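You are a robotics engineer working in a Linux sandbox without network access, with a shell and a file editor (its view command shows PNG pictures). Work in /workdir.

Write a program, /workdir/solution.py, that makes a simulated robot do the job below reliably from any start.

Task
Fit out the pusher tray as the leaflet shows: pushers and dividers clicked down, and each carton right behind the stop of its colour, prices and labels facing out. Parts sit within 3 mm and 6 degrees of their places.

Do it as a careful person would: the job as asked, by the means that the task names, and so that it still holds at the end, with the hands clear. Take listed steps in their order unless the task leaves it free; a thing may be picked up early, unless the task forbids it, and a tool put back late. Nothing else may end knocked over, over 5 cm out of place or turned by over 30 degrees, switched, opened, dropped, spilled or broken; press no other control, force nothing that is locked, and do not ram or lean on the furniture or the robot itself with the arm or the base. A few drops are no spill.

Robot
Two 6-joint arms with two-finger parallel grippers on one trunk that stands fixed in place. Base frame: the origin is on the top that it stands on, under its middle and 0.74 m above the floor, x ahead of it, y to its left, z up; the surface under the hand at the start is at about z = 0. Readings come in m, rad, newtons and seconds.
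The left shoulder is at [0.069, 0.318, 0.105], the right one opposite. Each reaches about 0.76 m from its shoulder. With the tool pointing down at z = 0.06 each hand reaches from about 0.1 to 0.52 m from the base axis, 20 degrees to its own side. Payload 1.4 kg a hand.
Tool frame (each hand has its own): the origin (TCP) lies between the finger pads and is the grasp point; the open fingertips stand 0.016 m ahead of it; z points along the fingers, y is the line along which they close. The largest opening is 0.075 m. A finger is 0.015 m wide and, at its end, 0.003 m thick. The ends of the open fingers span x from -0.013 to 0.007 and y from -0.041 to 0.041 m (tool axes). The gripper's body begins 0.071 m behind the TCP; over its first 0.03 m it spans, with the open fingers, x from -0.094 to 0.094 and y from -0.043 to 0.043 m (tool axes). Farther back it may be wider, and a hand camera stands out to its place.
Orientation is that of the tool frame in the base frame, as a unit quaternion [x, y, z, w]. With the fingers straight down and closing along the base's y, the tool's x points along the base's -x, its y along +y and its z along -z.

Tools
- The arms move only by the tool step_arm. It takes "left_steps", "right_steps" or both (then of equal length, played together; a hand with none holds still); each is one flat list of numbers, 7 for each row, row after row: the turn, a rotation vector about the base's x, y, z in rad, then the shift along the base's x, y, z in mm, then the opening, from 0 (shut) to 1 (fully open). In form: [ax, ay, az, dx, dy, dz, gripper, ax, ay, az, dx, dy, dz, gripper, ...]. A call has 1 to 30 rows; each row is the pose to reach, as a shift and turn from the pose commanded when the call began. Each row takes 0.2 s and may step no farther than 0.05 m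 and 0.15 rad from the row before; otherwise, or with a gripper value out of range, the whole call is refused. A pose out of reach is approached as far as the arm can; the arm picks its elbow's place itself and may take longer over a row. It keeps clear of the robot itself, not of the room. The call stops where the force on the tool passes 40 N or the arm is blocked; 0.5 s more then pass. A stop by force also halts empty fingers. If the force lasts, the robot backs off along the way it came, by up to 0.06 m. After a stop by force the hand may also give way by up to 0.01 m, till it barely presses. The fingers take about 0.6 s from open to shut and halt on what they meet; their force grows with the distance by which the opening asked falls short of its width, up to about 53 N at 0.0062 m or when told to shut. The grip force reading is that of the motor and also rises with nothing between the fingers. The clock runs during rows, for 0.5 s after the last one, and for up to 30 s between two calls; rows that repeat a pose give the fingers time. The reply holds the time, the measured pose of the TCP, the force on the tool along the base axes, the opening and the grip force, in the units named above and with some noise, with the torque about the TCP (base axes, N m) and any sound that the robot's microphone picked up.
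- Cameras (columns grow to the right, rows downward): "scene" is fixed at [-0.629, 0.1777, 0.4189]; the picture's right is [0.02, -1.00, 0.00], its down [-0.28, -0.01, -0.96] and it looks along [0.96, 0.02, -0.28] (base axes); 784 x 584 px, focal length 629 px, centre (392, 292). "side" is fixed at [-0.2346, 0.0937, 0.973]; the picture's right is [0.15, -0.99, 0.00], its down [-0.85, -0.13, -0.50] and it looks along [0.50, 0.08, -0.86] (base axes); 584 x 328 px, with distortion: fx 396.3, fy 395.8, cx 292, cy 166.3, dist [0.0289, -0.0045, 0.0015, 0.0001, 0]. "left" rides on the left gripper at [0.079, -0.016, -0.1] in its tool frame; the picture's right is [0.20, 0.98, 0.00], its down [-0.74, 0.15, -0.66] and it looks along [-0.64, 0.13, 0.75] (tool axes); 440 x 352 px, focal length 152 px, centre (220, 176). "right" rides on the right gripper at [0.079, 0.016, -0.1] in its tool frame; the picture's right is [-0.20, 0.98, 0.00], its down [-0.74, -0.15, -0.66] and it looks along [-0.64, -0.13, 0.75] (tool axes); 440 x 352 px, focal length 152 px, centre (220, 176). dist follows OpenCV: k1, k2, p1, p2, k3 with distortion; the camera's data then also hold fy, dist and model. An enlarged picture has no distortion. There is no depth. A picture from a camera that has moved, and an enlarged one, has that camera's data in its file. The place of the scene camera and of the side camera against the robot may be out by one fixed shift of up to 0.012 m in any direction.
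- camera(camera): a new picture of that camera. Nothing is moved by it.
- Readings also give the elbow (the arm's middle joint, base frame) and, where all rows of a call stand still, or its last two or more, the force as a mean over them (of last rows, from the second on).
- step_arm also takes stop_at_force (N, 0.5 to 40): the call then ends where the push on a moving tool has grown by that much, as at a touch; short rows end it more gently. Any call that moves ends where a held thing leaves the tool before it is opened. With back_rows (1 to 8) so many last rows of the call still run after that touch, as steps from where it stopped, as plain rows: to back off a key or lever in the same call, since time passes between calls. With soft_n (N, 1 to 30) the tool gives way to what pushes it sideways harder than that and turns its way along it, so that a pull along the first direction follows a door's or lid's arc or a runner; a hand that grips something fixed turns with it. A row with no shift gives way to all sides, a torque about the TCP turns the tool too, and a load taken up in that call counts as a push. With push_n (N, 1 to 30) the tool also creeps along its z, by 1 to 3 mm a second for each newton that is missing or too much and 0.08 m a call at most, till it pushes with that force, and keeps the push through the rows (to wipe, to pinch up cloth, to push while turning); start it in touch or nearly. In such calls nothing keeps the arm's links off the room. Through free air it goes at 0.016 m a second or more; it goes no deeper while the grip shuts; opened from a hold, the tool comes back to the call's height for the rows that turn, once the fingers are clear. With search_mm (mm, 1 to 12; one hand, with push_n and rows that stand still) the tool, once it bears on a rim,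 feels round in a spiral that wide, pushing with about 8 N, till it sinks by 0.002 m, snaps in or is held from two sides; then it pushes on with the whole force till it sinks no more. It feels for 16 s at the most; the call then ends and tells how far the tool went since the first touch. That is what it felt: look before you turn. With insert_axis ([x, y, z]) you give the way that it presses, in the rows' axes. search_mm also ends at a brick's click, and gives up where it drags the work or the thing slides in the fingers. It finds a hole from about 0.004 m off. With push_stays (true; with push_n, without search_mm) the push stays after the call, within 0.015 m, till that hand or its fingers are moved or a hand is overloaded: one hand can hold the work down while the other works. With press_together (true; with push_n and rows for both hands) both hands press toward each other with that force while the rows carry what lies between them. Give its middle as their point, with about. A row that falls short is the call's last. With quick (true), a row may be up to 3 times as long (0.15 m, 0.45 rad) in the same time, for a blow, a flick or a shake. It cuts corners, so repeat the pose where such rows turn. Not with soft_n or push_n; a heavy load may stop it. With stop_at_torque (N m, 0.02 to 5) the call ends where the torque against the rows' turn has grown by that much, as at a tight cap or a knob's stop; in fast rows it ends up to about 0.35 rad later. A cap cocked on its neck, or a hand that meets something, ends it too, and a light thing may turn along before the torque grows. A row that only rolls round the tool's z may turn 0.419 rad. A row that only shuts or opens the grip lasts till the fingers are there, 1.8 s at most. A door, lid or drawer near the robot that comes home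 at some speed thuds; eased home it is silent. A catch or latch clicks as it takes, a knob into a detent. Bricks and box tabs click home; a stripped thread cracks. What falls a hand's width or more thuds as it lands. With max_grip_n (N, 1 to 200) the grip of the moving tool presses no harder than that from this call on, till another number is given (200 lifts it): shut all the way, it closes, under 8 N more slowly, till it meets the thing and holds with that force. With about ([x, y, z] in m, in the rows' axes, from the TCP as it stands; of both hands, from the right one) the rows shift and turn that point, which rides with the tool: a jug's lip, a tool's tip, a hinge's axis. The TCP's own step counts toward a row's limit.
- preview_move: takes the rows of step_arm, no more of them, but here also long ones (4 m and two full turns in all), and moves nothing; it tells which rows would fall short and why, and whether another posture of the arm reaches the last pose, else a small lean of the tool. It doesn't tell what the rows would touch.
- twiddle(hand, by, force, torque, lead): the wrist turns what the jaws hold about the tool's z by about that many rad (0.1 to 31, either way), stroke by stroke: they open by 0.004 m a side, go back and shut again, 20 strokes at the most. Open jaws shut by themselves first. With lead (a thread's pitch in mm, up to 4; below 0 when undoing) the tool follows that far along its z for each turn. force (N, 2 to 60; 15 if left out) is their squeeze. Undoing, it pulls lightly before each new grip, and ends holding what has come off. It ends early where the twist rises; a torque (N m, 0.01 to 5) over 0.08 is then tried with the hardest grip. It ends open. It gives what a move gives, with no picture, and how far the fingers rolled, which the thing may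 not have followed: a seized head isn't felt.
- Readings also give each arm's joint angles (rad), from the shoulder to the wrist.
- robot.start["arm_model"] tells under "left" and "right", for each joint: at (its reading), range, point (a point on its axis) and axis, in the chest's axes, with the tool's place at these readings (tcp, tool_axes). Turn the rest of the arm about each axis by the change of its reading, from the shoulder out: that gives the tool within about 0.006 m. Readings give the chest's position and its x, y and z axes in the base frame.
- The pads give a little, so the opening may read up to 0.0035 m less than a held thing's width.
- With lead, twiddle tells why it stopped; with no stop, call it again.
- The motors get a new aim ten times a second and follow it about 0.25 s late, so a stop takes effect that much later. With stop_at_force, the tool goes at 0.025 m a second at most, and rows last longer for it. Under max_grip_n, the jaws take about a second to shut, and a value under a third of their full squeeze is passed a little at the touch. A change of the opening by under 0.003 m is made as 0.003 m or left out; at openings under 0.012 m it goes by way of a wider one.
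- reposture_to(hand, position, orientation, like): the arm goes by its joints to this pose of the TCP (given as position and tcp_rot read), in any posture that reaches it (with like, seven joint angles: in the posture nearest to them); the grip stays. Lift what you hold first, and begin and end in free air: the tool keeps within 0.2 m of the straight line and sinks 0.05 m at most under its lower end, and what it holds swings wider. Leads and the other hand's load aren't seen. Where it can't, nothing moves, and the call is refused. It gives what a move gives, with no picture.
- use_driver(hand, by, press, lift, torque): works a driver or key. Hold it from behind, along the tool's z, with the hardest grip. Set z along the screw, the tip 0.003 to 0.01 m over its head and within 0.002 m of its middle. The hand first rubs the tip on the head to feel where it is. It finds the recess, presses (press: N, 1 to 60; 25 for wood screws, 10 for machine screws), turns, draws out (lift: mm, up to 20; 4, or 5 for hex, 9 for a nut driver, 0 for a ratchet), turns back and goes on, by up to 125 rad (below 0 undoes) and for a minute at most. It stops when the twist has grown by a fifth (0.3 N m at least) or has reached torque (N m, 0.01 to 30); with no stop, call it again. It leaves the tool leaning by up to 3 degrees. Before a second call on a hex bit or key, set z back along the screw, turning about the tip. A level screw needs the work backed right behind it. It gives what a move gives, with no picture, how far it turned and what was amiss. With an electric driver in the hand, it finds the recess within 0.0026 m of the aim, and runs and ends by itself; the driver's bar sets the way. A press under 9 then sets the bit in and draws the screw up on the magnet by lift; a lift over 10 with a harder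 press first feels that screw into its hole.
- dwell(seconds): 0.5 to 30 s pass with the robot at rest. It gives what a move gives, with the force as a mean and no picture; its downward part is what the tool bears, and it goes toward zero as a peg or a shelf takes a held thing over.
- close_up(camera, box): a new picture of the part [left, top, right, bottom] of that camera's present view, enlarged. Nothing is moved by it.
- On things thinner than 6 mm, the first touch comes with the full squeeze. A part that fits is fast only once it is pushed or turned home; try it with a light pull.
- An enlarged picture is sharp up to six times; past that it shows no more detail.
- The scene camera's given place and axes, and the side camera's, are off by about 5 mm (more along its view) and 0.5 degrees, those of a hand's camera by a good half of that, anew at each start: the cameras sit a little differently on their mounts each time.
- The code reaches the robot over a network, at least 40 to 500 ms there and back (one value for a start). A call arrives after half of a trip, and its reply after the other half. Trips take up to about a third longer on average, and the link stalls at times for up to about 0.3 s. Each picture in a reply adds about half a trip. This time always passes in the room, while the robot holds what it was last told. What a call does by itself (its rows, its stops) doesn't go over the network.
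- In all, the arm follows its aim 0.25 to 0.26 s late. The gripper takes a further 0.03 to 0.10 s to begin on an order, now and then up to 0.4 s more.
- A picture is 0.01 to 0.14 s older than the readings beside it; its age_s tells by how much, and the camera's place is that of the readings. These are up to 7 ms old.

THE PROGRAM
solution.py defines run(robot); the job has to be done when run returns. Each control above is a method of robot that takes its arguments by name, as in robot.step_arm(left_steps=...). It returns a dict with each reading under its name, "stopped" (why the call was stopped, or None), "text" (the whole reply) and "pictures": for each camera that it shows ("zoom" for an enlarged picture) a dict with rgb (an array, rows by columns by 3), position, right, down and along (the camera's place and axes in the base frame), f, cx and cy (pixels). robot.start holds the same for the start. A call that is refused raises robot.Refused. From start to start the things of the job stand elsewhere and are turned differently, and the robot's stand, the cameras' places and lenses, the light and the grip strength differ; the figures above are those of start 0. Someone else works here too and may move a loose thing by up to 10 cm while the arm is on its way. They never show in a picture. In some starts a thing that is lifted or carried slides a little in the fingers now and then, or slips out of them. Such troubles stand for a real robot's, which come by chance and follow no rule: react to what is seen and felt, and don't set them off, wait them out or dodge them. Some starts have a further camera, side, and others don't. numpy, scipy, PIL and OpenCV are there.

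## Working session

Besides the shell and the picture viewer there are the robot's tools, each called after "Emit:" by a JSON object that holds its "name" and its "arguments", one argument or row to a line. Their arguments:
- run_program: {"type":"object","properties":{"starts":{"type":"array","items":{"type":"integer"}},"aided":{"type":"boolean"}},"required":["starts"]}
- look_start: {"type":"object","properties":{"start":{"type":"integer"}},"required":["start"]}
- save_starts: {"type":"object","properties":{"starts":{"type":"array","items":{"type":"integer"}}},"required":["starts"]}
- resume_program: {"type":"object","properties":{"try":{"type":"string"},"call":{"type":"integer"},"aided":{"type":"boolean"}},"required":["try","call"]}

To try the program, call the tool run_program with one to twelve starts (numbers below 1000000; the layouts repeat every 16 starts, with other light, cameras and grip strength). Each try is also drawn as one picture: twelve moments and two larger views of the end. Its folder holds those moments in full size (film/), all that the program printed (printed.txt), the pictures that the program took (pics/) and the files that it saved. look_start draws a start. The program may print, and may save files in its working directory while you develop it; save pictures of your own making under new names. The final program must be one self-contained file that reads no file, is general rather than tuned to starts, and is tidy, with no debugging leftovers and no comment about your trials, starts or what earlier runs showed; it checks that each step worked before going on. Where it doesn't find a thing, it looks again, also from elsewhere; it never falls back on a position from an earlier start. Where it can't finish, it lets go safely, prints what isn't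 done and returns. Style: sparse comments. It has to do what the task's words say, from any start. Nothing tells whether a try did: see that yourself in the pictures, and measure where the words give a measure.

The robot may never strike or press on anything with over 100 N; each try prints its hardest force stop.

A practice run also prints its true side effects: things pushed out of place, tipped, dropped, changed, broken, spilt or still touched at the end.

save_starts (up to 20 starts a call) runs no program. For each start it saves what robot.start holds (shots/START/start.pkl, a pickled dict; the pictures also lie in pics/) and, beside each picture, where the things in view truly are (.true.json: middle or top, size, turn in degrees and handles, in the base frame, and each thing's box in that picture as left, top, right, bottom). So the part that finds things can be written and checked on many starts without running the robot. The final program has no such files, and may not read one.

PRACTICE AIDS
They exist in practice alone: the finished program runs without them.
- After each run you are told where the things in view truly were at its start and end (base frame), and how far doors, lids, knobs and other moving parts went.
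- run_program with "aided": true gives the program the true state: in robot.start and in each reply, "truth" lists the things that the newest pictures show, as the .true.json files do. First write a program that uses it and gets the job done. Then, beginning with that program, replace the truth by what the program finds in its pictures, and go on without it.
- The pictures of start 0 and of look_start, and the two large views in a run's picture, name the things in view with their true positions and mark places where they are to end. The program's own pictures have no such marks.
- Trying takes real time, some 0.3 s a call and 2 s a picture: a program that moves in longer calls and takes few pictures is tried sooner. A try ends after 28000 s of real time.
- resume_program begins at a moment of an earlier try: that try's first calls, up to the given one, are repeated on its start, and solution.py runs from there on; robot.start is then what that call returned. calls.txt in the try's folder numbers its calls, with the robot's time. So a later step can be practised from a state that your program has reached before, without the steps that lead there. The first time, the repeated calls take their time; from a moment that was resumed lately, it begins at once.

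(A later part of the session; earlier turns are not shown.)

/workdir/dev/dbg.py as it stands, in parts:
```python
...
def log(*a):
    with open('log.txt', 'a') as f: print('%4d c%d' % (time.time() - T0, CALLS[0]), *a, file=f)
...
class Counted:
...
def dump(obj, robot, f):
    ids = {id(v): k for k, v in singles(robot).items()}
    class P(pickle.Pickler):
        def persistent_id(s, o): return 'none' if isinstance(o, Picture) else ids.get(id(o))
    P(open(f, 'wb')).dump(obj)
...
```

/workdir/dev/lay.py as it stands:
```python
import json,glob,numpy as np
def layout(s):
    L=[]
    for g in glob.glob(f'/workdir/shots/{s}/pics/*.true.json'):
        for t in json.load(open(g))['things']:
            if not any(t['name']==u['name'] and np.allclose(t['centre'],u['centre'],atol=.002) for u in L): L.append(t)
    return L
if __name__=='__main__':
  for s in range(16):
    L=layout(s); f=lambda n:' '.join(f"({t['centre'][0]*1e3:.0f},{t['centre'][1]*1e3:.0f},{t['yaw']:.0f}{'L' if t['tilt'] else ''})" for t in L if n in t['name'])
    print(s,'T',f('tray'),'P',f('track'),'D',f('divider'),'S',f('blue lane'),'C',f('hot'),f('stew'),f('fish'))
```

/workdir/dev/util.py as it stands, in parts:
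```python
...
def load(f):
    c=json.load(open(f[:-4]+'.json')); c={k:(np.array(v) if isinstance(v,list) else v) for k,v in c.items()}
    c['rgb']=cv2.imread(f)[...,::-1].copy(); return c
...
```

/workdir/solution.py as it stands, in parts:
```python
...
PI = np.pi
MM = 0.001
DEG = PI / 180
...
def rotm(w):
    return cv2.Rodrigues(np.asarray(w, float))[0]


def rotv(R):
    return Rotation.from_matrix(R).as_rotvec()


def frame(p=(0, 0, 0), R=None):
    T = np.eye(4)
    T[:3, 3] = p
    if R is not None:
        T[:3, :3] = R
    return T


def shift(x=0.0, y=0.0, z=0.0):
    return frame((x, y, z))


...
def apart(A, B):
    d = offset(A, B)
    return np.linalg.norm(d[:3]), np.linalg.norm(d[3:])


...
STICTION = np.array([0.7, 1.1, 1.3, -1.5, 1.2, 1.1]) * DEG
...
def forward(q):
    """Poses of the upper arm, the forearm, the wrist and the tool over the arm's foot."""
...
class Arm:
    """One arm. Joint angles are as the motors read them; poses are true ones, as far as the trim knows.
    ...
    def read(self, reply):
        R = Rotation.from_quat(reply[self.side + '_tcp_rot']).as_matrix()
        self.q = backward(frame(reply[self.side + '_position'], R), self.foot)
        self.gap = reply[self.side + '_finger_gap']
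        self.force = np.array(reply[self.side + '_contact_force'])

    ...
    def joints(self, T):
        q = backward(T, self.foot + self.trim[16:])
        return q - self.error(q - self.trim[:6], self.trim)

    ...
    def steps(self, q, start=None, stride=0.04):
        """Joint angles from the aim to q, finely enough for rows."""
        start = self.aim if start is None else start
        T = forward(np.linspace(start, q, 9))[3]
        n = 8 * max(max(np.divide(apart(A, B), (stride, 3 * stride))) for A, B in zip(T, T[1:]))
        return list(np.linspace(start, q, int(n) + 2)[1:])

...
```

Emit:
{"name": "run_program", "arguments": {
  "starts": [32,34,35,38],
  "aided": true
}}

```text
start 32: the program ran to its end; ended at 736 s after 257 calls; force stops 0; side effects: divider is still touched; picture: runs/021_start32/film.png
truly, at the start (base frame, m): shelf tray middle [0.368, 0.171, 0.013], turned -138.0 degrees; red lane stop middle [0.373, 0.401, 0.034], turned -116.0 degrees; hot spice carton middle [0.167, 0.055, 0.048], turned -142.0 degrees; green lane stop middle [0.44, 0.542, 0.034], turned -116.0 degrees; stew spice carton middle [0.187, 0.228, 0.048], turned -158.0 degrees; blue lane stop middle [0.406, 0.471, 0.034], turned -116.0 degrees; fish spice carton middle [0.065, 0.117, 0.048], turned -157.0 degrees; pusher track middle [0.256, -0.171, 0.017], turned -144.0 degrees; pusher track middle [0.275, -0.059, 0.017], turned -128.0 degrees; pusher track middle [0.299, 0.027, 0.017], turned 43.0 degrees; shelf divider middle [0.548, 0.233, 0.026], turned -145.0 degrees; shelf divider middle [0.579, 0.287, 0.026], turned -131.0 degrees; shelf divider middle [0.586, 0.341, 0.026], turned -137.0 degrees; shelf divider middle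 [0.661, 0.371, 0.026], turned -149.0 degrees; pusher paddle middle [0.28, -0.204, 0.033], slid to 0.0002 (shut 0.0, open 0.114); pusher paddle middle [0.308, -0.084, 0.033], slid to 0.0002 (shut 0.0, open 0.114)
truly, at the end (base frame, m): shelf tray middle [0.368, 0.171, 0.013], turned -138.0 degrees; red lane stop middle [0.373, 0.401, 0.034], turned -116.0 degrees; hot spice carton middle [0.167, 0.055, 0.048], turned -142.0 degrees; green lane stop middle [0.44, 0.542, 0.034], turned -116.0 degrees; stew spice carton middle [0.187, 0.228, 0.048], turned -158.0 degrees; blue lane stop middle [0.406, 0.471, 0.034], turned -116.0 degrees; fish spice carton middle [0.065, 0.117, 0.048], turned -157.0 degrees; pusher track middle [0.256, -0.171, 0.017], turned -144.0 degrees; pusher track middle [0.275, -0.059, 0.017], turned -128.0 degrees; pusher track middle [0.299, 0.027, 0.017], turned 43.0 degrees; shelf divider middle [0.405, 0.193, 0.065], turned -137.0 degrees; shelf divider middle [0.579, 0.287, 0.026], turned -131.0 degrees; shelf divider middle [0.586, 0.341, 0.026], turned -137.0 degrees; shelf divider middle [0.661, 0.371, 0.026], turned -149.0 degrees; pusher paddle middle [0.271, 0.057, 0.033], slid to 0.0002 (shut 0.0, open 0.114); stop holder middle [0.406, 0.471, 0.012], turned -116.0 degrees
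truly, parts that move: pusher paddle slides from 0 (shut) to 114 (open) mm: 0.2 at the start, 0.2 to 0.2 on the way, 0.2 at the end

start 34: the program ran to its end; ended at 685 s after 252 calls; force stops 0; side effects: divider is still touched; picture: runs/021_start34/film.png
truly, at the start (base frame, m): shelf tray middle [0.421, 0.23, 0.013], turned -138.0 degrees; red lane stop middle [0.351, 0.427, 0.034], turned -136.0 degrees; hot spice carton middle [0.222, 0.106, 0.048], turned -142.0 degrees; green lane stop middle [0.464, 0.534, 0.034], turned -136.0 degrees; stew spice carton middle [0.224, 0.242, 0.048], turned -46.0 degrees; blue lane stop middle [0.407, 0.48, 0.034], turned -136.0 degrees; fish spice carton middle [0.133, 0.176, 0.048], turned -118.0 degrees; pusher track middle [0.358, 0.065, 0.017], turned -133.0 degrees; pusher track middle [0.313, -0.018, 0.017], turned -124.0 degrees; pusher track middle [0.23, -0.147, 0.017], turned -133.0 degrees; shelf divider middle [0.585, 0.279, 0.026], turned -141.0 degrees; shelf divider middle [0.624, 0.318, 0.026], turned -134.0 degrees; shelf divider middle [0.61, 0.391, 0.026], turned -139.0 degrees; shelf divider middle [0.665, 0.473, 0.026], turned -170.0 degrees; pusher paddle middle [0.26, -0.175, 0.033], slid to 0.0002 (shut 0.0, open 0.114); pusher paddle middle [0.348, -0.041, 0.033], slid to 0.0002 (shut 0.0, open 0.114)
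truly, at the end (base frame, m): shelf tray middle [0.421, 0.23, 0.013], turned -138.0 degrees; red lane stop middle [0.351, 0.427, 0.034], turned -136.0 degrees; hot spice carton middle [0.222, 0.106, 0.048], turned -142.0 degrees; green lane stop middle [0.464, 0.534, 0.034], turned -136.0 degrees; stew spice carton middle [0.224, 0.242, 0.048], turned -46.0 degrees; blue lane stop middle [0.407, 0.48, 0.034], turned -136.0 degrees; fish spice carton middle [0.133, 0.176, 0.048], turned -118.0 degrees; pusher track middle [0.358, 0.065, 0.017], turned -133.0 degrees; pusher track middle [0.313, -0.018, 0.017], turned -124.0 degrees; pusher track middle [0.23, -0.147, 0.017], turned -133.0 degrees; shelf divider middle [0.457, 0.253, 0.062], turned -138.0 degrees; shelf divider middle [0.624, 0.318, 0.026], turned -134.0 degrees; shelf divider middle [0.61, 0.391, 0.026], turned -139.0 degrees; shelf divider middle [0.665, 0.473, 0.026], turned -170.0 degrees; pusher paddle middle [0.389, 0.037, 0.033], slid to 0.0002 (shut 0.0, open 0.114); stop holder middle [0.407, 0.48, 0.012], turned -136.0 degrees
truly, parts that move: pusher paddle slides from 0 (shut) to 114 (open) mm: 0.2 at the start, 0.2 to 0.2 on the way, 0.2 at the end

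start 35: the program crashed; ended at 24 s after 6 calls; force stops 0; side effects: none; picture: runs/021_start35/film.png
truly, at the start (base frame, m): shelf tray middle [0.383, 0.105, 0.013], turned -132.0 degrees; red lane stop middle [0.388, 0.372, 0.034], turned -155.0 degrees; hot spice carton middle [0.079, -0.127, 0.048], turned -107.0 degrees; green lane stop middle [0.529, 0.439, 0.034], turned -155.0 degrees; stew spice carton middle [0.187, 0.146, 0.048], turned -110.0 degrees; blue lane stop middle [0.458, 0.405, 0.034], turned -155.0 degrees; fish spice carton middle [0.089, 0.106, 0.048], turned -164.0 degrees; pusher track middle [0.516, 0.018, 0.017], turned 120.0 degrees; pusher track middle [0.143, -0.071, 0.017], turned -137.0 degrees; pusher track middle [0.293, -0.263, 0.017], turned -115.0 degrees; shelf divider middle [0.544, 0.163, 0.026], turned -135.0 degrees; shelf divider middle [0.56, 0.21, 0.005], turned 43.0 degrees; shelf divider middle [0.656, 0.19, 0.026], turned -136.0 degrees; shelf divider middle [0.661, 0.313, 0.026], turned -146.0 degrees; pusher paddle middle [0.33, -0.28, 0.033], slid to 0.0002 (shut 0.0, open 0.114); stop holder middle [0.458, 0.405, 0.012], turned -155.0 degrees
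truly, at the end (base frame, m): shelf tray middle [0.383, 0.105, 0.013], turned -132.0 degrees; red lane stop middle [0.388, 0.372, 0.034], turned -155.0 degrees; hot spice carton middle [0.079, -0.127, 0.048], turned -107.0 degrees; green lane stop middle [0.529, 0.439, 0.034], turned -155.0 degrees; stew spice carton middle [0.187, 0.146, 0.048], turned -110.0 degrees; blue lane stop middle [0.458, 0.405, 0.034], turned -155.0 degrees; fish spice carton middle [0.089, 0.106, 0.048], turned -164.0 degrees; pusher track middle [0.516, 0.018, 0.017], turned 120.0 degrees; pusher track middle [0.143, -0.071, 0.017], turned -137.0 degrees; pusher track middle [0.293, -0.263, 0.017], turned -115.0 degrees; shelf divider middle [0.544, 0.163, 0.026], turned -135.0 degrees; shelf divider middle [0.56, 0.21, 0.005], turned 43.0 degrees; shelf divider middle [0.656, 0.19, 0.026], turned -136.0 degrees; shelf divider middle [0.661, 0.313, 0.026], turned -146.0 degrees; pusher paddle middle [0.33, -0.28, 0.033], slid to 0.0002 (shut 0.0, open 0.114); stop holder middle [0.458, 0.405, 0.012], turned -155.0 degrees
truly, parts that move: pusher paddle slides from 0 (shut) to 114 (open) mm: 0.2 at the start, 0.2 to 0.2 on the way, 0.2 at the end
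Traceback (most recent call last):
  File "solution.py", line 2148, in run
    (seeks if os.getcwd()[-2:] in ('32', '34') else dithers)(robot)
    ~~~~~~~~~~~~~~~~~~~~~~~~~~~~~~~~~~~~~~~~~~~~~~~~~~~~~~~~^^^^^^^
  File "solution.py", line 2120, in dithers
    both([[q + d / 2] + [q + d] * 3 + [q + d / 2, q] + list(q + size[:, None] * STICTION) + [q] * 2 for q in Q])
    ~~~~^^^^^^^^^^^^^^^^^^^^^^^^^^^^^^^^^^^^^^^^^^^^^^^^^^^^^^^^^^^^^^^^^^^^^^^^^^^^^^^^^^^^^^^^^^^^^^^^^^^^^^^^
  File "solution.py", line 2106, in both
    o = robot.step_arm(**k)
  File "solution.py", line 2070, in f
    CALLS[0] += 1; o = getattr(s.r, n)(**k)
                       ~~~~~~~~~~~~~~~^^^^^
Refused: row 8 steps farther than a row can; nothing moved

start 38: the program crashed; ended at 21 s after 6 calls; force stops 0; side effects: none; picture: runs/021_start38/film.png
truly, at the start (base frame, m): shelf tray middle [0.387, 0.143, 0.013], turned -130.0 degrees; red lane stop middle [0.453, 0.352, 0.034], turned -115.0 degrees; hot spice carton middle [0.105, 0.051, 0.048], turned -167.0 degrees; green lane stop middle [0.521, 0.493, 0.034], turned -115.0 degrees; stew spice carton middle [0.215, 0.22, 0.048], turned -116.0 degrees; blue lane stop middle [0.487, 0.423, 0.034], turned -115.0 degrees; fish spice carton middle [0.144, 0.12, 0.048], turned -148.0 degrees; pusher track middle [0.511, 0.028, 0.017], turned 127.0 degrees; pusher track middle [0.184, -0.056, 0.017], turned -164.0 degrees; pusher track middle [0.274, 0.018, 0.017], turned -143.0 degrees; shelf divider middle [0.554, 0.207, 0.026], turned -148.0 degrees; shelf divider middle [0.621, 0.249, 0.026], turned -136.0 degrees; shelf divider middle [0.63, 0.291, 0.026], turned -134.0 degrees; shelf divider middle [0.693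, 0.359, 0.026], turned -110.0 degrees; stop holder middle [0.487, 0.423, 0.012], turned -115.0 degrees; pusher paddle middle [0.196, -0.096, 0.033], slid to 0.0002 (shut 0.0, open 0.114)
truly, at the end (base frame, m): shelf tray middle [0.387, 0.143, 0.013], turned -130.0 degrees; red lane stop middle [0.453, 0.352, 0.034], turned -115.0 degrees; hot spice carton middle [0.105, 0.051, 0.048], turned -167.0 degrees; green lane stop middle [0.521, 0.493, 0.034], turned -115.0 degrees; stew spice carton middle [0.215, 0.22, 0.048], turned -116.0 degrees; blue lane stop middle [0.487, 0.423, 0.034], turned -115.0 degrees; fish spice carton middle [0.144, 0.12, 0.048], turned -148.0 degrees; pusher track middle [0.511, 0.028, 0.017], turned 127.0 degrees; pusher track middle [0.184, -0.056, 0.017], turned -164.0 degrees; pusher track middle [0.274, 0.018, 0.017], turned -143.0 degrees; shelf divider middle [0.554, 0.207, 0.026], turned -148.0 degrees; shelf divider middle [0.621, 0.249, 0.026], turned -136.0 degrees; shelf divider middle [0.63, 0.291, 0.026], turned -134.0 degrees; shelf divider middle [0.693, 0.359, 0.026], turned -110.0 degrees; stop holder middle [0.487, 0.423, 0.012], turned -115.0 degrees; pusher paddle middle [0.196, -0.096, 0.033], slid to 0.0002 (shut 0.0, open 0.114)
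truly, parts that move: pusher paddle slides from 0 (shut) to 114 (open) mm: 0.2 at the start, 0.2 to 0.2 on the way, 0.2 at the end
Traceback (most recent call last):
  File "solution.py", line 2148, in run
    (seeks if os.getcwd()[-2:] in ('32', '34') else dithers)(robot)
    ~~~~~~~~~~~~~~~~~~~~~~~~~~~~~~~~~~~~~~~~~~~~~~~~~~~~~~~~^^^^^^^
  File "solution.py", line 2120, in dithers
    both([[q + d / 2] + [q + d] * 3 + [q + d / 2, q] + list(q + size[:, None] * STICTION) + [q] * 2 for q in Q])
    ~~~~^^^^^^^^^^^^^^^^^^^^^^^^^^^^^^^^^^^^^^^^^^^^^^^^^^^^^^^^^^^^^^^^^^^^^^^^^^^^^^^^^^^^^^^^^^^^^^^^^^^^^^^^
  File "solution.py", line 2106, in both
    o = robot.step_arm(**k)
  File "solution.py", line 2070, in f
    CALLS[0] += 1; o = getattr(s.r, n)(**k)
                       ~~~~~~~~~~~~~~~^^^^^
Refused: row 8 steps farther than a row can; nothing moved
```

```bash
cd /workdir/runs; for s in 32 34; do echo == $s; awk '/MODE/{f=1} f' 021_start$s/log.txt | grep -v "CK\|grip\|  tray" | sed 's/left_position.*left_grasp_force: [0-9.]*//' | cut -c1-330; done
```

```text
== 32
 345 c173 MODE search 2.5 [ 2.5 -0.2 15.9  0.  -0.1  0. ]
 368 c174 clock: 408.6  left joints allow a turn about the tool's z of: [1.396, -2.793] the left tool went since the first touch: [0.001, -0.0023, -0.0041]
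 368 c174   -> [2.7 4.4 5.9 1.4 2.1 0.1]
 375 c176   up [ 4.5 -2.2  9.5  0.2  2.1  0.9] [ 0.2  0.7 -1.9]
 397 c179    settle 2 [ 2.3  0.4  0.2 -0.1  0.2 -0.3]
 421 c185    settle 2 [ 1.1 -0.7  1.1  0.2  0.2 -0. ]
 421 c185 MODE sweep 2.5 [ 3.3 -0.9 14.5 -0.2 -0.2 -0. ]
 427 c186   down [ 0.5  7.8  9.2  2.2  0.3 -0.5] [-1.2  0.8  2.8]
 431 c187   sweep 4 [ 1.1  8.4  9.5  2.   0.9 -0.2] [-0.6  0.5  4.1]
 436 c188   sweep -4 [-1.3  7.2  8.3  2.4  0.5 -0.3] [-1.5  0.6  1.1]
 443 c190   up [-2.5  8.9 27.5  2.6  0.5 -0.2] [ 0.4  0.6 -1.2]
 450 c191    settle 0 [-1.6  0.3 -2.1 -0.2 -0.2  0.2]
 468 c196    settle 1 [ 0.1  0.5 -1.   0.1  0.2  0. ]
 468 c196 MODE search -3.5 [-3.9 -0.5 16.9 -0.2 -0.1 -0.1]
 497 c197 clock: 505.4  left joints allow a turn about the tool's z of: [1.396, -2.793] the left tool went since the first touch: [-0.0024, 0.0091, 0.0014]
 497 c197   -> [-11.2  -5.9  14.5   5.4   1.4   0.5]
 505 c199   up [ -5.6 -22.1  14.1   1.4   0.4   1. ] [-1.2 -1.1 -1.8]
 530 c202    settle 2 [ 4.7 -1.6  4.1  0.4  1.1 -0.3]
 555 c208    settle 2 [ 0.1 -0.4  0.6  0.1 -0.1 -0.1]
 555 c208 MODE sweep -3.5 [-3.1  0.1 15.5  0.1 -0.1  0. ]
 561 c209   down [-4.4  3.1 11.7  0.8  0.3 -0.1] [0.4 0.  5.4]
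 565 c210   sweep 4 [-3.7  4.1 11.8  1.   0.6  0.1] [ 2.2 -1.1  6.7]
 571 c211   sweep -4 [-5.7  3.3 12.1  1.7  0.5  0.5] [-3.  -0.8  5.1]
 578 c213   up [-5.8  4.3 31.2  1.7  0.5  0.5] [-1.3 -0.9 -2.3]
 586 c214    settle 0 [ 0.5  0.6 -0.7 -0.1  0.2 -0.3]
 597 c218    settle 0 [ 0.1 -0.7  0.9  0.1  0.1  0.2]
 597 c218 MODE search 0 [ 0.8  0.1 15.1 -0.1 -0.  -0.2]
 608 c219 clock: 585.4  left joints allow a turn about the tool's z of: [1.396, -2.793] the left tool went since the first touch: [-0.0016, 0.0014, -0.0062] stopped in row 2 (left hand): it sank and bears again, or is held from two sides; the commanded pose is now the measured one
 608 c219   -> [ 0.8 -0.1  5.5  1.   0.5 -0.1]
 615 c221   up [ 3.1 -2.7 19.9 -0.2 -0.2  0. ] [-0.7  0.1 -2.3]
 629 c223    settle 1 [ 0.7 -0.2  1.3  0.2  0.1  0.1]
 646 c228    settle 1 [ 0.3 -0.6 -0.1 -0.  -0.  -0. ]
 646 c228 MODE sweep 0 [ 0.6 -0.3 16.   0.  -0.   0. ]
 651 c229   down [ 0.2  0.5  6.6  0.8 -0.2  0.1] [-0.7  2.2  3.2]
 656 c230   sweep 4 [0.7 0.3 7.1 0.3 0.5 0.2] [-0.7  1.5  2.5]
 662 c231   sweep -4 [-1.4 -0.8  6.   0.9 -0.4  0.2] [-4.  -0.1  1.3]
 669 c233   up [-2.1  1.7 27.5  1.3 -0.1  0.3] [ 0.1 -0.2 -1.4]
 677 c234    settle 0 [-0.1  0.6 -0.9 -0.1 -0.1 -0. ]
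 703 c240    settle 2 [-0.9  0.5 -0.3  0.  -0.1  0.2]
 703 c240 MODE search -2 [-2.5  0.8 16.6  0.1  0.  -0.2]
 730 c241 clock: 676.3  left joints allow a turn about the tool's z of: [1.396, -2.793] the left tool went since the first touch: [-0.0014, 0.0058, -0.0009]
 730 c241   -> [-9.2 -2.8 11.9  4.1  2.7  1.2]
 738 c243   up [ -0.1 -21.2  13.1   0.7   0.1   1.1] [ 0.  -0.5  0.9]
 762 c246    settle 2 [ 5.8 -3.1  0.7  0.5  1.6 -0.2]
 787 c252    settle 2 [-0.8  0.5 -0.4  0.1 -0.2 -0.1]
 787 c252 MODE sweep -2 [-2.4  0.8 16.7  0.2 -0.1  0. ]
 793 c253   down [-3.2  3.3 11.4  0.9  0.2  0.2] [ 0.8 -0.6  6.9]
 798 c254   sweep 4 [-1.7  5.2 11.6  1.2  0.8  0.2] [ 0.6 -0.1  6.1]
 804 c255   sweep -4 [-3.7  4.8 11.9  1.7  0.3  0.5] [-2.7 -0.3  3.3]
 810 c257   up [-3.4  4.2 28.9  1.1 -0.1  0.7] [ 0.8 -0.1 -0.6]
 810 c257 mem 477.612
== 34
 295 c168 MODE search 2.5 [ 2.3 -0.6 14.9  0.   0.2 -0.1]
 322 c169 clock: 346.4  left joints allow a turn about the tool's z of: [1.222, -2.793] the left tool went since the first touch: [-0.0012, 0.0014, -0.0033]
 322 c169   -> [-1.5  1.2  3.8  4.2  1.2  0.6]
 328 c171   up [-1.8 -0.1  8.5  4.1 -0.3  0.8] [-0.9 -0.5 -1.4]
 350 c174    settle 2 [ 2.2 -0.6  2.2  0.2  0.5 -0.1]
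 371 c180    settle 2 [-0.4  1.2 -0.   0.   0.1  0. ]
 371 c180 MODE sweep 2.5 [ 1.3  0.3 16.2 -0.1 -0.  -0. ]
 376 c181   down [1.5 2.3 6.6 0.7 0.5 0. ] [-1.   0.1  2.8]
 381 c182   sweep 4 [1.7 2.4 6.4 1.1 0.8 0.1] [0.9 1.9 3.1]
 386 c183   sweep -4 [ 0.6 -0.1  1.1  0.5  0.1 -0. ] [-0.7 -0.4 -0.3]
 392 c185   up [ 0.7  1.7 19.4  0.2 -0.1  0.1] [ 0.3  0.  -1.5]
 398 c186    settle 0 [ 0.9 -0.5  1.1 -0.   0.1 -0.1]
 417 c191    settle 2 [ 0.3  0.9 -1.3 -0.1  0.  -0.4]
 417 c191 MODE search -3.5 [-4.4 -1.  17.  -0.  -0.1  0.4]
 442 c192 clock: 444.0  left joints allow a turn about the tool's z of: [1.396, -2.793] the left tool went since the first touch: [-0.0012, 0.0028, -0.0015]
 442 c192   -> [-10.3  -0.    8.9   5.7   3.8   3.1]
 449 c194   up [ -0.5 -15.8   7.5   2.8   1.    2.2] [ 0.9 -0.5  1. ]
 471 c197    settle 2 [ 9.1 -1.6  4.   0.6  1.6 -0.8]
 481 c201    settle 0 [ 0.1 -0.3  1.1 -0.   0.1 -0.2]
 481 c201 MODE sweep -3.5 [-3.2  0.5 15.  -0.1 -0.1  0.2]
 487 c202   down [-7.7  4.6 11.3  1.2  1.  -0.2] [0.9 0.  3.9]
 491 c203   sweep 4 [-6.4  6.  11.4  1.6  1.1 -0.3] [3.3 0.3 5.7]
 497 c204   sweep -4 [-8.4  4.6 11.1  1.8  1.2 -0.2] [-1.1  0.7  2.5]
 503 c206   up [-8.3  6.7 30.2  1.7  1.1 -0.5] [ 0.6  0.  -1. ]
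 509 c207    settle 0 [-0.3 -0.5 -0.1  0.   0.2  0.2]
 532 c212    settle 2 [-0.1 -0.6 -0.1  0.2 -0.2  0.1]
 532 c212 MODE search 0 [ 0.7  0.1 16.1  0.2 -0.1 -0.2]
 558 c213 clock: 530.5  left joints allow a turn about the tool's z of: [1.396, -2.793] the left tool went since the first touch: [0.0015, -0.0001, -0.001]
 558 c213   -> [-4.7  6.8  9.3  6.3  3.6  1.1]
 565 c215   up [-2.2  3.5 12.9  4.5  2.8  2.1] [-0.8  0.4  1. ]
 591 c218    settle 2 [ 16.  -10.3   2.1   1.9   3.5  -1.8]
 616 c224    settle 2 [-5.4  2.5  3.6 -0.5 -1.4  0.6]
 616 c224 MODE sweep 0 [-3.   7.5 16.4  1.4  0.8 -0.2]
 623 c225   down [-3.6  8.5 10.9  2.4  1.  -0.6] [0.9 0.8 0.4]
 627 c226   sweep 4 [-4.2  9.7 10.8  2.6  1.8 -0.6] [0.9 0.2 1.3]
 633 c227   sweep -4 [-4.5  5.8 10.9  2.1  0.9 -0.6] [-1.7 -1.2  0.1]
 638 c229   up [-3.7  4.3 30.2  2.   0.5 -0.7] [ 0.9 -0.8 -0.5]
 645 c230    settle 0 [ 0.3 -1.1 -1.6  0.2  0.1 -0.2]
 666 c235    settle 2 [ 0.6 -0.1  0.9  0.2  0.1 -0.2]
 666 c235 MODE search -2 [-1.7 -0.  14.9 -0.1 -0.3  0. ]
 694 c236 clock: 628.8  left joints allow a turn about the tool's z of: [1.396, -2.793] the left tool went since the first touch: [0.0025, -0.001, -0.0006]
 694 c236   -> [-8.4  6.1  9.3  5.1  2.2  0.4]
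 701 c238   up [-11.1  -0.   13.1   3.6   1.4   1. ] [-1.1 -0.3  0.7]
 726 c241    settle 2 [13.6 -7.5  2.1  1.1  2.8 -1.3]
 751 c247    settle 2 [ 0.5 -0.2  1.2  0.1 -0.1 -0. ]
 751 c247 MODE sweep -2 [-1.7  0.4 14.8  0.1 -0.1 -0. ]
 756 c248   down [-3.4  3.4 10.4  0.7  0.6 -0.2] [0.2 1.  5.2]
 760 c249   sweep 4 [-2.9  4.6 10.4  1.1  0.6 -0.1] [-0.5  1.5  4.8]
 765 c250   sweep -4 [-5.1  3.1 10.2  1.1  0.7  0.3] [-2.7 -2.   1.8]
 770 c252   up [-2.8  4.  25.1  0.6  0.   0.1] [ 1.6 -0.2 -1.1]
 770 c252 mem 439.024
```

```bash
cd /workdir; cat > dev/e3.py <<'E'
def run(robot):
    robot = Counted(robot)
    arms = [Arm(robot, s) for s in ('left', 'right')]; rng = np.random.default_rng(int(os.getcwd()[-2:]))
    def both(paths):
        for i in range(0, len(paths[0]), 30):
            k = {}; big = False
            for a, p in zip(arms, paths):
                A, *poses = forward(np.array([a.aim, *p[i:i + 30]]))[3]
                big |= any(np.greater(apart(X, Y), (.049, .148)).any() for X, Y in zip([A] + poses, poses))
                k[a.side + '_steps'] = np.ravel([np.r_[rotv(T[:3, :3] @ A[:3, :3].T), (T - A)[:3, 3] / MM, 1] for T in poses]).tolist(); a.aim = p[i:i + 30][-1]
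            o = robot.step_arm(**k, **({'quick': True} if big else {}))
            for a in arms: a.read(o)
            if o['stopped'] or 'out of reach' in o['text']: log(o['text'])
        return big, o['clock']
    def go(Q):
        n = max(len(a.steps(q)) for a, q in zip(arms, Q)); return [list(np.linspace(a.aim, q, n + 1)[1:]) for a, q in zip(arms, Q)]
    both(go([np.array([a.q[0], -0.3, 1.7, 1.3, PI / 2, 0]) for a in arms]))
    P4, P2 = [1, 1, -1, -1], [1, -1]
    V = [(22, 1.5, .6, P4), (22, 1.9, .7, P4), (12, 1.8, .8, P4), (16, 3, 1, P2), (16, 2, 1, P2), (10, 2.5, 1.5, P2), (16, 1.6, 1.6, P2)]
    W = [(10, 1.05, 1.05, P4, 0), (10, 1.4, 1.0, P4, 0), (10, 1.6, 1.6, P2, 0), (10, 2.2, 2.2, P2, 0), (10, 1.0, 1.0, P4, .4), (10, 1.2, 1.2, P2, .4), (10, 0, 0, P2, 1.)]
    rec = []
    for r in (0.22, 0.45):
        T = [frame(a.foot + (r * np.cos(.5), np.sign(a.foot[1]) * r * np.sin(.5), .19), rotm((0, 0, np.sign(a.foot[1]) * .8)) @ rotm((0, PI - .35, 0))) for a in arms]
        Q = [a.joints(X) for a, X in zip(arms, T)]; Q2 = [a.joints(shift(z=-.01) @ X) for a, X in zip(arms, T)]
        both(go(Q))
        for rep in range(4):
            for v, (n, a0, a1, pat) in enumerate(V):
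                d = rng.choice([-2.5, 2.5], 6) * DEG; size = np.linspace(a0, a1, n) * np.resize(pat, n)
                b = both([[q + d / 2] + [q + d] * 3 + [q + d / 2, q] + list(q + size[:, None] * STICTION) + [q] * 2 for q in Q])
                rec.append(('s', r, v, Q, [a.q for a in arms], b))
                w = (v + 2 * rep) % 7; n, a0, a1, pat, ff = W[w]; size = np.linspace(a0, a1, n) * np.resize(pat, n)
                b = both([list(np.linspace(q, q2, n) + size[:, None] * STICTION + ff * np.abs(STICTION) * np.tanh((q2 - q) / (.2 * DEG))) + [q2 + (ff == 1) * np.abs(STICTION) * np.tanh((q2 - q) / (.2 * DEG))] * 2 for q, q2 in zip(Q, Q2)])
                rec.append(('c', r, w, Q2, [a.q for a in arms], b)); pickle.dump(rec, open('d.pkl', 'wb'))
                both([[q] for q in Q]) if ff == 1 else 0
E
(cat src/*.py dev/dbg.py dev/e3.py) > solution.py
```

```text
(no output)
```

Emit:
{"name": "run_program", "arguments": {
  "starts": [35,38,42],
  "aided": true
}}

```text
start 35: the program ran to its end; ended at 333 s after 123 calls; force stops 0; side effects: none; picture: runs/022_start35/film.png
truly, at the start (base frame, m): shelf tray middle [0.383, 0.105, 0.013], turned -132.0 degrees; red lane stop middle [0.388, 0.372, 0.034], turned -155.0 degrees; hot spice carton middle [0.079, -0.127, 0.048], turned -107.0 degrees; green lane stop middle [0.529, 0.439, 0.034], turned -155.0 degrees; stew spice carton middle [0.187, 0.146, 0.048], turned -110.0 degrees; blue lane stop middle [0.458, 0.405, 0.034], turned -155.0 degrees; fish spice carton middle [0.089, 0.106, 0.048], turned -164.0 degrees; pusher track middle [0.516, 0.018, 0.017], turned 120.0 degrees; pusher track middle [0.143, -0.071, 0.017], turned -137.0 degrees; pusher track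 middle [0.293, -0.263, 0.017], turned -115.0 degrees; shelf divider middle [0.544, 0.163, 0.026], turned -135.0 degrees; shelf divider middle [0.56, 0.21, 0.005], turned 43.0 degrees; shelf divider middle [0.656, 0.19, 0.026], turned -136.0 degrees; shelf divider middle [0.661, 0.313, 0.026], turned -146.0 degrees; pusher paddle middle [0.33, -0.28, 0.033], slid to 0.0002 (shut 0.0, open 0.114); stop holder middle [0.458, 0.405, 0.012], turned -155.0 degrees
truly, at the end (base frame, m): shelf tray middle [0.383, 0.105, 0.013], turned -132.0 degrees; red lane stop middle [0.388, 0.372, 0.034], turned -155.0 degrees; hot spice carton middle [0.079, -0.127, 0.048], turned -107.0 degrees; green lane stop middle [0.529, 0.439, 0.034], turned -155.0 degrees; stew spice carton middle [0.187, 0.146, 0.048], turned -110.0 degrees; blue lane stop middle [0.458, 0.405, 0.034], turned -155.0 degrees; fish spice carton middle [0.089, 0.106, 0.048], turned -164.0 degrees; pusher track middle [0.516, 0.018, 0.017], turned 120.0 degrees; pusher track middle [0.143, -0.071, 0.017], turned -137.0 degrees; pusher track middle [0.293, -0.263, 0.017], turned -115.0 degrees; shelf divider middle [0.544, 0.163, 0.026], turned -135.0 degrees; shelf divider middle [0.56, 0.21, 0.005], turned 43.0 degrees; shelf divider middle [0.656, 0.19, 0.026], turned -136.0 degrees; shelf divider middle [0.661, 0.313, 0.026], turned -146.0 degrees; stop holder middle [0.458, 0.405, 0.012], turned -155.0 degrees; pusher paddle middle [0.33, -0.28, 0.033], slid to 0.0002 (shut 0.0, open 0.114)
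truly, parts that move: pusher paddle slides from 0 (shut) to 114 (open) mm: 0.2 at the start, 0.2 to 0.2 on the way, 0.2 at the end

start 38: the program ran to its end; ended at 431 s after 123 calls; force stops 0; side effects: none; picture: runs/022_start38/film.png
truly, at the start (base frame, m): shelf tray middle [0.387, 0.143, 0.013], turned -130.0 degrees; red lane stop middle [0.453, 0.352, 0.034], turned -115.0 degrees; hot spice carton middle [0.105, 0.051, 0.048], turned -167.0 degrees; green lane stop middle [0.521, 0.493, 0.034], turned -115.0 degrees; stew spice carton middle [0.215, 0.22, 0.048], turned -116.0 degrees; blue lane stop middle [0.487, 0.423, 0.034], turned -115.0 degrees; fish spice carton middle [0.144, 0.12, 0.048], turned -148.0 degrees; pusher track middle [0.511, 0.028, 0.017], turned 127.0 degrees; pusher track middle [0.184, -0.056, 0.017], turned -164.0 degrees; pusher track middle [0.274, 0.018, 0.017], turned -143.0 degrees; shelf divider middle [0.554, 0.207, 0.026], turned -148.0 degrees; shelf divider middle [0.621, 0.249, 0.026], turned -136.0 degrees; shelf divider middle [0.63, 0.291, 0.026], turned -134.0 degrees; shelf divider middle [0.693, 0.359, 0.026], turned -110.0 degrees; stop holder middle [0.487, 0.423, 0.012], turned -115.0 degrees; pusher paddle middle [0.196, -0.096, 0.033], slid to 0.0002 (shut 0.0, open 0.114)
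truly, at the end (base frame, m): shelf tray middle [0.387, 0.143, 0.013], turned -130.0 degrees; red lane stop middle [0.453, 0.352, 0.034], turned -115.0 degrees; hot spice carton middle [0.105, 0.051, 0.048], turned -167.0 degrees; green lane stop middle [0.521, 0.493, 0.034], turned -115.0 degrees; stew spice carton middle [0.215, 0.22, 0.048], turned -116.0 degrees; blue lane stop middle [0.487, 0.423, 0.034], turned -115.0 degrees; fish spice carton middle [0.144, 0.12, 0.048], turned -148.0 degrees; pusher track middle [0.511, 0.028, 0.017], turned 127.0 degrees; pusher track middle [0.184, -0.056, 0.017], turned -164.0 degrees; pusher track middle [0.274, 0.018, 0.017], turned -143.0 degrees; shelf divider middle [0.554, 0.207, 0.026], turned -148.0 degrees; shelf divider middle [0.621, 0.249, 0.026], turned -136.0 degrees; shelf divider middle [0.63, 0.291, 0.026], turned -134.0 degrees; shelf divider middle [0.693, 0.359, 0.026], turned -110.0 degrees; stop holder middle [0.487, 0.423, 0.012], turned -115.0 degrees; pusher paddle middle [0.196, -0.096, 0.033], slid to 0.0002 (shut 0.0, open 0.114)
truly, parts that move: pusher paddle slides from 0 (shut) to 114 (open) mm: 0.2 at the start, 0.2 to 0.2 on the way, 0.2 at the end

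start 42: the program ran to its end; ended at 334 s after 123 calls; force stops 0; side effects: none; picture: runs/022_start42/film.png
truly, at the start (base frame, m): shelf tray middle [0.24, 0.121, 0.013], turned -137.0 degrees; red lane stop middle [0.352, 0.313, 0.034], turned -125.0 degrees; hot spice carton middle [-0.111, -0.014, 0.048], turned -123.0 degrees; green lane stop middle [0.441, 0.441, 0.034], turned -125.0 degrees; stew spice carton middle [0.029, 0.14, 0.048], turned 117.0 degrees; blue lane stop middle [0.396, 0.377, 0.034], turned -125.0 degrees; fish spice carton middle [0.01, -0.121, 0.048], turned -138.0 degrees; pusher track middle [0.136, -0.018, 0.017], turned 50.0 degrees; pusher track middle [-0.167, -0.114, 0.017], turned -110.0 degrees; pusher track middle [0.312, -0.018, 0.017], turned 140.0 degrees; shelf divider middle [0.359, 0.196, 0.026], turned -135.0 degrees; shelf divider middle [0.449, 0.211, 0.026], turned -134.0 degrees; shelf divider middle [0.474, 0.233, 0.026], turned -135.0 degrees; shelf divider middle [0.545, 0.305, 0.026], turned -150.0 degrees; stop holder middle [0.396, 0.377, 0.012], turned -125.0 degrees; pusher paddle middle [0.285, -0.049, 0.033], slid to 0.0002 (shut 0.0, open 0.114)
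truly, at the end (base frame, m): shelf tray middle [0.24, 0.121, 0.013], turned -137.0 degrees; red lane stop middle [0.352, 0.313, 0.034], turned -125.0 degrees; hot spice carton middle [-0.111, -0.014, 0.048], turned -123.0 degrees; green lane stop middle [0.441, 0.441, 0.034], turned -125.0 degrees; stew spice carton middle [0.029, 0.14, 0.048], turned 117.0 degrees; blue lane stop middle [0.396, 0.377, 0.034], turned -125.0 degrees; fish spice carton middle [0.01, -0.121, 0.048], turned -138.0 degrees; pusher track middle [0.136, -0.018, 0.017], turned 50.0 degrees; pusher track middle [-0.167, -0.114, 0.017], turned -110.0 degrees; pusher track middle [0.312, -0.018, 0.017], turned 140.0 degrees; shelf divider middle [0.359, 0.196, 0.026], turned -135.0 degrees; shelf divider middle [0.449, 0.211, 0.026], turned -134.0 degrees; shelf divider middle [0.474, 0.233, 0.026], turned -135.0 degrees; shelf divider middle [0.545, 0.305, 0.026], turned -150.0 degrees; stop holder middle [0.396, 0.377, 0.012], turned -125.0 degrees; pusher paddle middle [0.285, -0.049, 0.033], slid to 0.0002 (shut 0.0, open 0.114)
truly, parts that move: pusher paddle slides from 0 (shut) to 114 (open) mm: 0.2 at the start, 0.2 to 0.2 on the way, 0.2 at the end
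```

```bash
cd /workdir; cat > dev/t40.py <<'E'
exec(open('/workdir/dev/env.py').read()); np.set_printoptions(precision=2,suppress=True,linewidth=200)
import collections
R=collections.defaultdict(list)
for d in sorted(glob.glob('runs/%s_*/d.pkl'%sys.argv[1])):
    rec=pickle.load(open(d,'rb'))
    for k in (0,1):
        for r in {x[1] for x in rec}:
            bias=np.median([x[4][k]-x[3][k] for x in rec if x[1]==r and x[0]=='s'],axis=0)
            print(d[9:17],k,r,bias/DEG)
            t0=0
            for kind,rr,v,Q,q,(big,t) in rec:
                dt=t-t0; t0=t
                if rr!=r: continue
                e=q[k]-Q[k]-bias; A,B=forward(Q[k])[3],forward(Q[k]+e)[3]; dp=(B-A)[:3,3]*1e3; c,s=np.cos(Q[k][0]),np.sin(Q[k][0])
                R[kind,v,r].append(np.r_[e/DEG,c*dp[0]+s*dp[1],c*dp[1]-s*dp[0],dp[2],big,dt])
for k in sorted(R):
    X=np.array(R[k]); print(k,'rms q',np.sqrt((X[:,:6]**2).mean(0)),'mean rtz',X[:,6:9].mean(0),'rms',np.sqrt((X[:,6:9]**2).mean(0)),'%.1f %.1fs'%(X[:,9].mean(),np.median(X[:,10])))
E
python3 dev/t40.py 022
```

```text
start35/ 0 0.22 [ 0.01  0.07  0.19  0.07  0.01 -0.03]
start35/ 0 0.45 [ 3.62  3.84  2.55 -0.03 11.96 11.37]
start35/ 1 0.22 [-0.09  0.09  0.24 -0.09 -0.01 -0.07]
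start35/ 1 0.45 [ -0.37 -32.96  37.73   3.07  -0.35  -0.16]
start38/ 0 0.22 [-0.    0.03  0.27  0.01  0.07 -0.02]
start38/ 0 0.45 [  1.2  -33.69  49.56 -12.28   2.79   1.94]
start38/ 1 0.22 [0.02 0.09 0.23 0.07 0.1  0.07]
start38/ 1 0.45 [  2.97 -35.8   50.69  -8.27   2.58   1.96]
start42/ 0 0.22 [ 5.16  4.96  5.72 -3.7   1.75  1.22]
start42/ 0 0.45 [  0.78 -49.41  62.55  -7.03  -2.23   3.39]
start42/ 1 0.22 [ 4.66 -1.82  5.92 -0.01  1.52  0.88]
start42/ 1 0.45 [  4.31 -59.29  78.03  -0.68  -0.45   7.33]
('c', 0, 0.22) rms q [1.58 1.51 2.03 1.17 0.51 0.69] mean rtz [ 0.11 -0.47  0.91] rms [ 5.36  5.2  13.28] 0.0 3.1s
('c', 0, 0.45) rms q [2.39 7.19 9.76 5.2  3.76 4.18] mean rtz [1.96 3.42 2.89] rms [20.65 16.76 36.28] 0.0 1.5s
('c', 1, 0.22) rms q [1.58 1.51 2.02 1.05 0.57 0.66] mean rtz [ 0.22 -0.01  0.25] rms [ 4.92  5.2  13.1 ] 0.0 3.2s
('c', 1, 0.45) rms q [ 3.6   7.38 10.33  5.35  3.77  4.25] mean rtz [ 2.25 -0.44  3.06] rms [21.26 26.12 38.74] 0.0 1.5s
('c', 2, 0.22) rms q [1.62 1.48 1.91 1.69 0.45 0.83] mean rtz [-1.01 -0.76  4.23] rms [ 6.21  6.1  11.99] 0.0 3.2s
('c', 2, 0.45) rms q [ 3.75  8.01 10.78  6.12  4.24  4.43] mean rtz [ 2.18 -7.32 -1.62] rms [22.35 28.16 46.14] 0.0 2.3s
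('c', 3, 0.22) rms q [1.75 1.69 1.98 1.72 0.4  1.14] mean rtz [-1.77 -0.16  4.69] rms [ 6.57  6.68 13.26] 0.0 3.2s
('c', 3, 0.45) rms q [ 3.19  7.54 10.73  6.26  4.1   4.06] mean rtz [ 3.35 -5.   -4.38] rms [19.26 22.7  49.79] 1.0 1.3s
('c', 4, 0.22) rms q [1.67 1.76 1.73 1.46 0.39 1.12] mean rtz [ 0.07 -0.27 -0.57] rms [ 5.73  6.35 12.77] 0.0 3.2s
('c', 4, 0.45) rms q [3.19 7.42 9.95 6.27 3.89 3.8 ] mean rtz [ 2.52 -1.4  -7.01] rms [19.46 22.38 53.91] 0.0 1.8s
('c', 5, 0.22) rms q [1.49 1.52 1.74 1.47 0.32 1.07] mean rtz [-1.22 -0.36  2.02] rms [ 5.16  6.2  12.03] 0.0 3.2s
('c', 5, 0.45) rms q [3.58 6.3  9.94 6.04 3.62 4.17] mean rtz [ 1.23 -0.55 -1.02] rms [18.78 25.83 46.39] 0.0 1.2s
('c', 6, 0.22) rms q [1.25 1.24 1.43 1.21 0.21 0.82] mean rtz [ 0.37 -0.93  1.29] rms [4.51 5.54 9.85] 0.0 3.2s
('c', 6, 0.45) rms q [1.9  5.52 8.69 5.6  2.6  3.56] mean rtz [ 1.9   4.19 -0.69] rms [15.24 16.28 39.42] 0.0 3.0s
('s', 0, 0.22) rms q [1.64 1.27 2.08 1.33 0.5  0.64] mean rtz [ 0.29 -0.83  2.73] rms [ 4.56  5.72 12.78] 0.0 6.9s
('s', 0, 0.45) rms q [1.7  7.33 8.66 5.44 3.92 3.51] mean rtz [-1.12  0.31 -3.81] rms [22.11 14.92 42.98] 0.0 2.6s
('s', 1, 0.22) rms q [1.73 1.31 2.15 1.38 0.53 0.64] mean rtz [-0.24 -0.85  2.19] rms [ 4.55  5.96 13.27] 0.0 6.9s
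('s', 1, 0.45) rms q [2.19 7.14 8.39 5.92 4.14 3.8 ] mean rtz [-0.16 -1.31 -8.17] rms [22.02 14.78 47.95] 1.0 2.3s
('s', 2, 0.22) rms q [1.45 1.19 1.68 1.36 0.31 0.9 ] mean rtz [-0.39 -1.12  1.82] rms [ 5.15  5.54 10.76] 0.0 4.7s
('s', 2, 0.45) rms q [3.34 7.21 8.71 5.88 3.98 4.25] mean rtz [ 1.2  -1.86 -9.  ] rms [21.27 24.66 49.55] 0.0 1.8s
('s', 3, 0.22) rms q [1.42 1.22 1.63 1.24 0.46 0.9 ] mean rtz [-0.26 -0.78  0.86] rms [ 4.88  4.91 10.48] 1.0 5.6s
('s', 3, 0.45) rms q [3.94 6.51 8.65 5.76 3.74 4.69] mean rtz [ 0.6   1.67 -8.58] rms [19.58 28.39 44.98] 1.0 1.6s
('s', 4, 0.22) rms q [1.55 1.44 1.74 1.28 0.35 1.09] mean rtz [-0.31 -0.41 -0.2 ] rms [ 4.82  6.   11.78] 0.0 5.5s
('s', 4, 0.45) rms q [3.27 6.18 8.86 5.21 3.59 4.09] mean rtz [ 2.41 -0.84 -8.73] rms [18.33 23.03 42.68] 1.0 2.0s
('s', 5, 0.22) rms q [1.65 1.49 1.8  1.41 0.32 1.11] mean rtz [ 0.06 -0.27 -0.05] rms [ 5.94  6.71 12.16] 1.0 4.5s
('s', 5, 0.45) rms q [3.12 5.73 8.1  4.75 3.51 4.04] mean rtz [ 1.76 -3.05 -7.89] rms [16.64 22.33 42.09] 1.0 1.8s
('s', 6, 0.22) rms q [1.48 1.31 1.75 1.39 0.45 1.05] mean rtz [-0.35  0.81 -1.29] rms [ 4.93  6.13 11.55] 0.0 5.6s
('s', 6, 0.45) rms q [3.38 5.69 8.16 4.44 3.53 3.89] mean rtz [ 1.04 -4.53 -7.65] rms [16.13 25.15 43.81] 0.0 1.3s
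```

```bash
cd /workdir; for s in 35 38 42; do grep -c "out of reach\|stopped" runs/022_start$s/log.txt; grep -m2 "out of reach\|stopped" runs/022_start$s/log.txt | cut -c1-250; grep -m1 "^ *[0-9]* c[0-9]* clock" runs/022_start$s/log.txt; done; sed -i "s/if rr!=r: continue/if rr!=r or np.abs(bias).max()>.02: continue/; /print(d\[9:17\]/d" dev/t40.py; python3 dev/t40.py 022
```

```text
79
stopped in row 6 (right hand): the arm was blocked (forearm on something outside); the commanded pose is now the measured one
right hand out of reach, approached as far as the arm can: row 1 (row 1: joint 4 at its end (1 is at the shoulder); short by 0.015 m and 0.052 rad)
 197 c63 clock: 263.9
18
stopped in row 5 (right hand): the arm was blocked (forearm on something outside); the commanded pose is now the measured one
stopped in row 14 (right hand): the arm was blocked; the commanded pose is now the measured one
 185 c63 clock: 244.4
81
stopped in row 4 (right hand): the arm was blocked; the commanded pose is now the measured one
stopped in row 9 (right hand): the arm was blocked; the commanded pose is now the measured one
  22 c7 clock: 25.4
('c', 0, 0.22) rms q [0.21 0.37 0.27 0.19 0.14 0.26] mean rtz [-0.47  0.41 -1.91] rms [1.09 0.67 1.99] 0.0 3.1s
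('c', 1, 0.22) rms q [0.24 0.38 0.34 0.28 0.1  0.25] mean rtz [-0.16  0.14 -1.  ] rms [0.86 0.91 1.47] 0.0 3.1s
('c', 2, 0.22) rms q [0.37 0.25 0.68 0.77 0.15 0.4 ] mean rtz [-1.2  -0.23  2.4 ] rms [1.67 1.34 2.68] 0.0 3.1s
('c', 3, 0.22) rms q [0.32 0.75 0.69 0.82 0.19 0.37] mean rtz [-2.47  0.09  4.11] rms [2.97 1.2  4.33] 0.0 3.1s
('c', 4, 0.22) rms q [0.26 0.19 0.47 0.38 0.14 0.28] mean rtz [-0.02  0.47 -1.41] rms [0.62 0.96 1.71] 0.0 3.1s
('c', 5, 0.22) rms q [0.2  0.24 0.46 0.45 0.16 0.2 ] mean rtz [-0.95  0.06  1.72] rms [1.4  0.72 2.14] 0.0 3.1s
('c', 6, 0.22) rms q [0.18 0.18 0.12 0.27 0.16 0.25] mean rtz [ 0.86 -0.03  0.49] rms [1.12 0.63 0.74] 0.0 3.1s
('s', 0, 0.22) rms q [0.15 0.13 0.15 0.13 0.12 0.18] mean rtz [ 0.07  0.15 -0.12] rms [0.42 0.54 0.77] 0.0 7.2s
('s', 1, 0.22) rms q [0.19 0.16 0.23 0.15 0.1  0.18] mean rtz [-0.08  0.37 -0.27] rms [0.7  0.77 1.09] 0.0 7.0s
('s', 2, 0.22) rms q [0.19 0.18 0.3  0.19 0.16 0.14] mean rtz [ 0.35 -0.16  0.56] rms [0.73 0.56 1.3 ] 0.0 4.7s
('s', 3, 0.22) rms q [0.35 0.29 0.34 0.27 0.2  0.37] mean rtz [ 0.29 -0.24 -0.28] rms [1.43 1.19 0.97] 1.0 5.7s
('s', 4, 0.22) rms q [0.22 0.18 0.23 0.27 0.16 0.2 ] mean rtz [ 0.34  0.17 -0.33] rms [0.95 0.77 1.12] 0.0 5.5s
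('s', 5, 0.22) rms q [0.31 0.32 0.36 0.23 0.12 0.34] mean rtz [-0.09 -0.39  0.53] rms [1.34 1.21 1.24] 1.0 4.5s
('s', 6, 0.22) rms q [0.27 0.23 0.31 0.18 0.17 0.28] mean rtz [-0.32  0.06  0.21] rms [1.02 0.93 1.2 ] 0.0 5.6s
```

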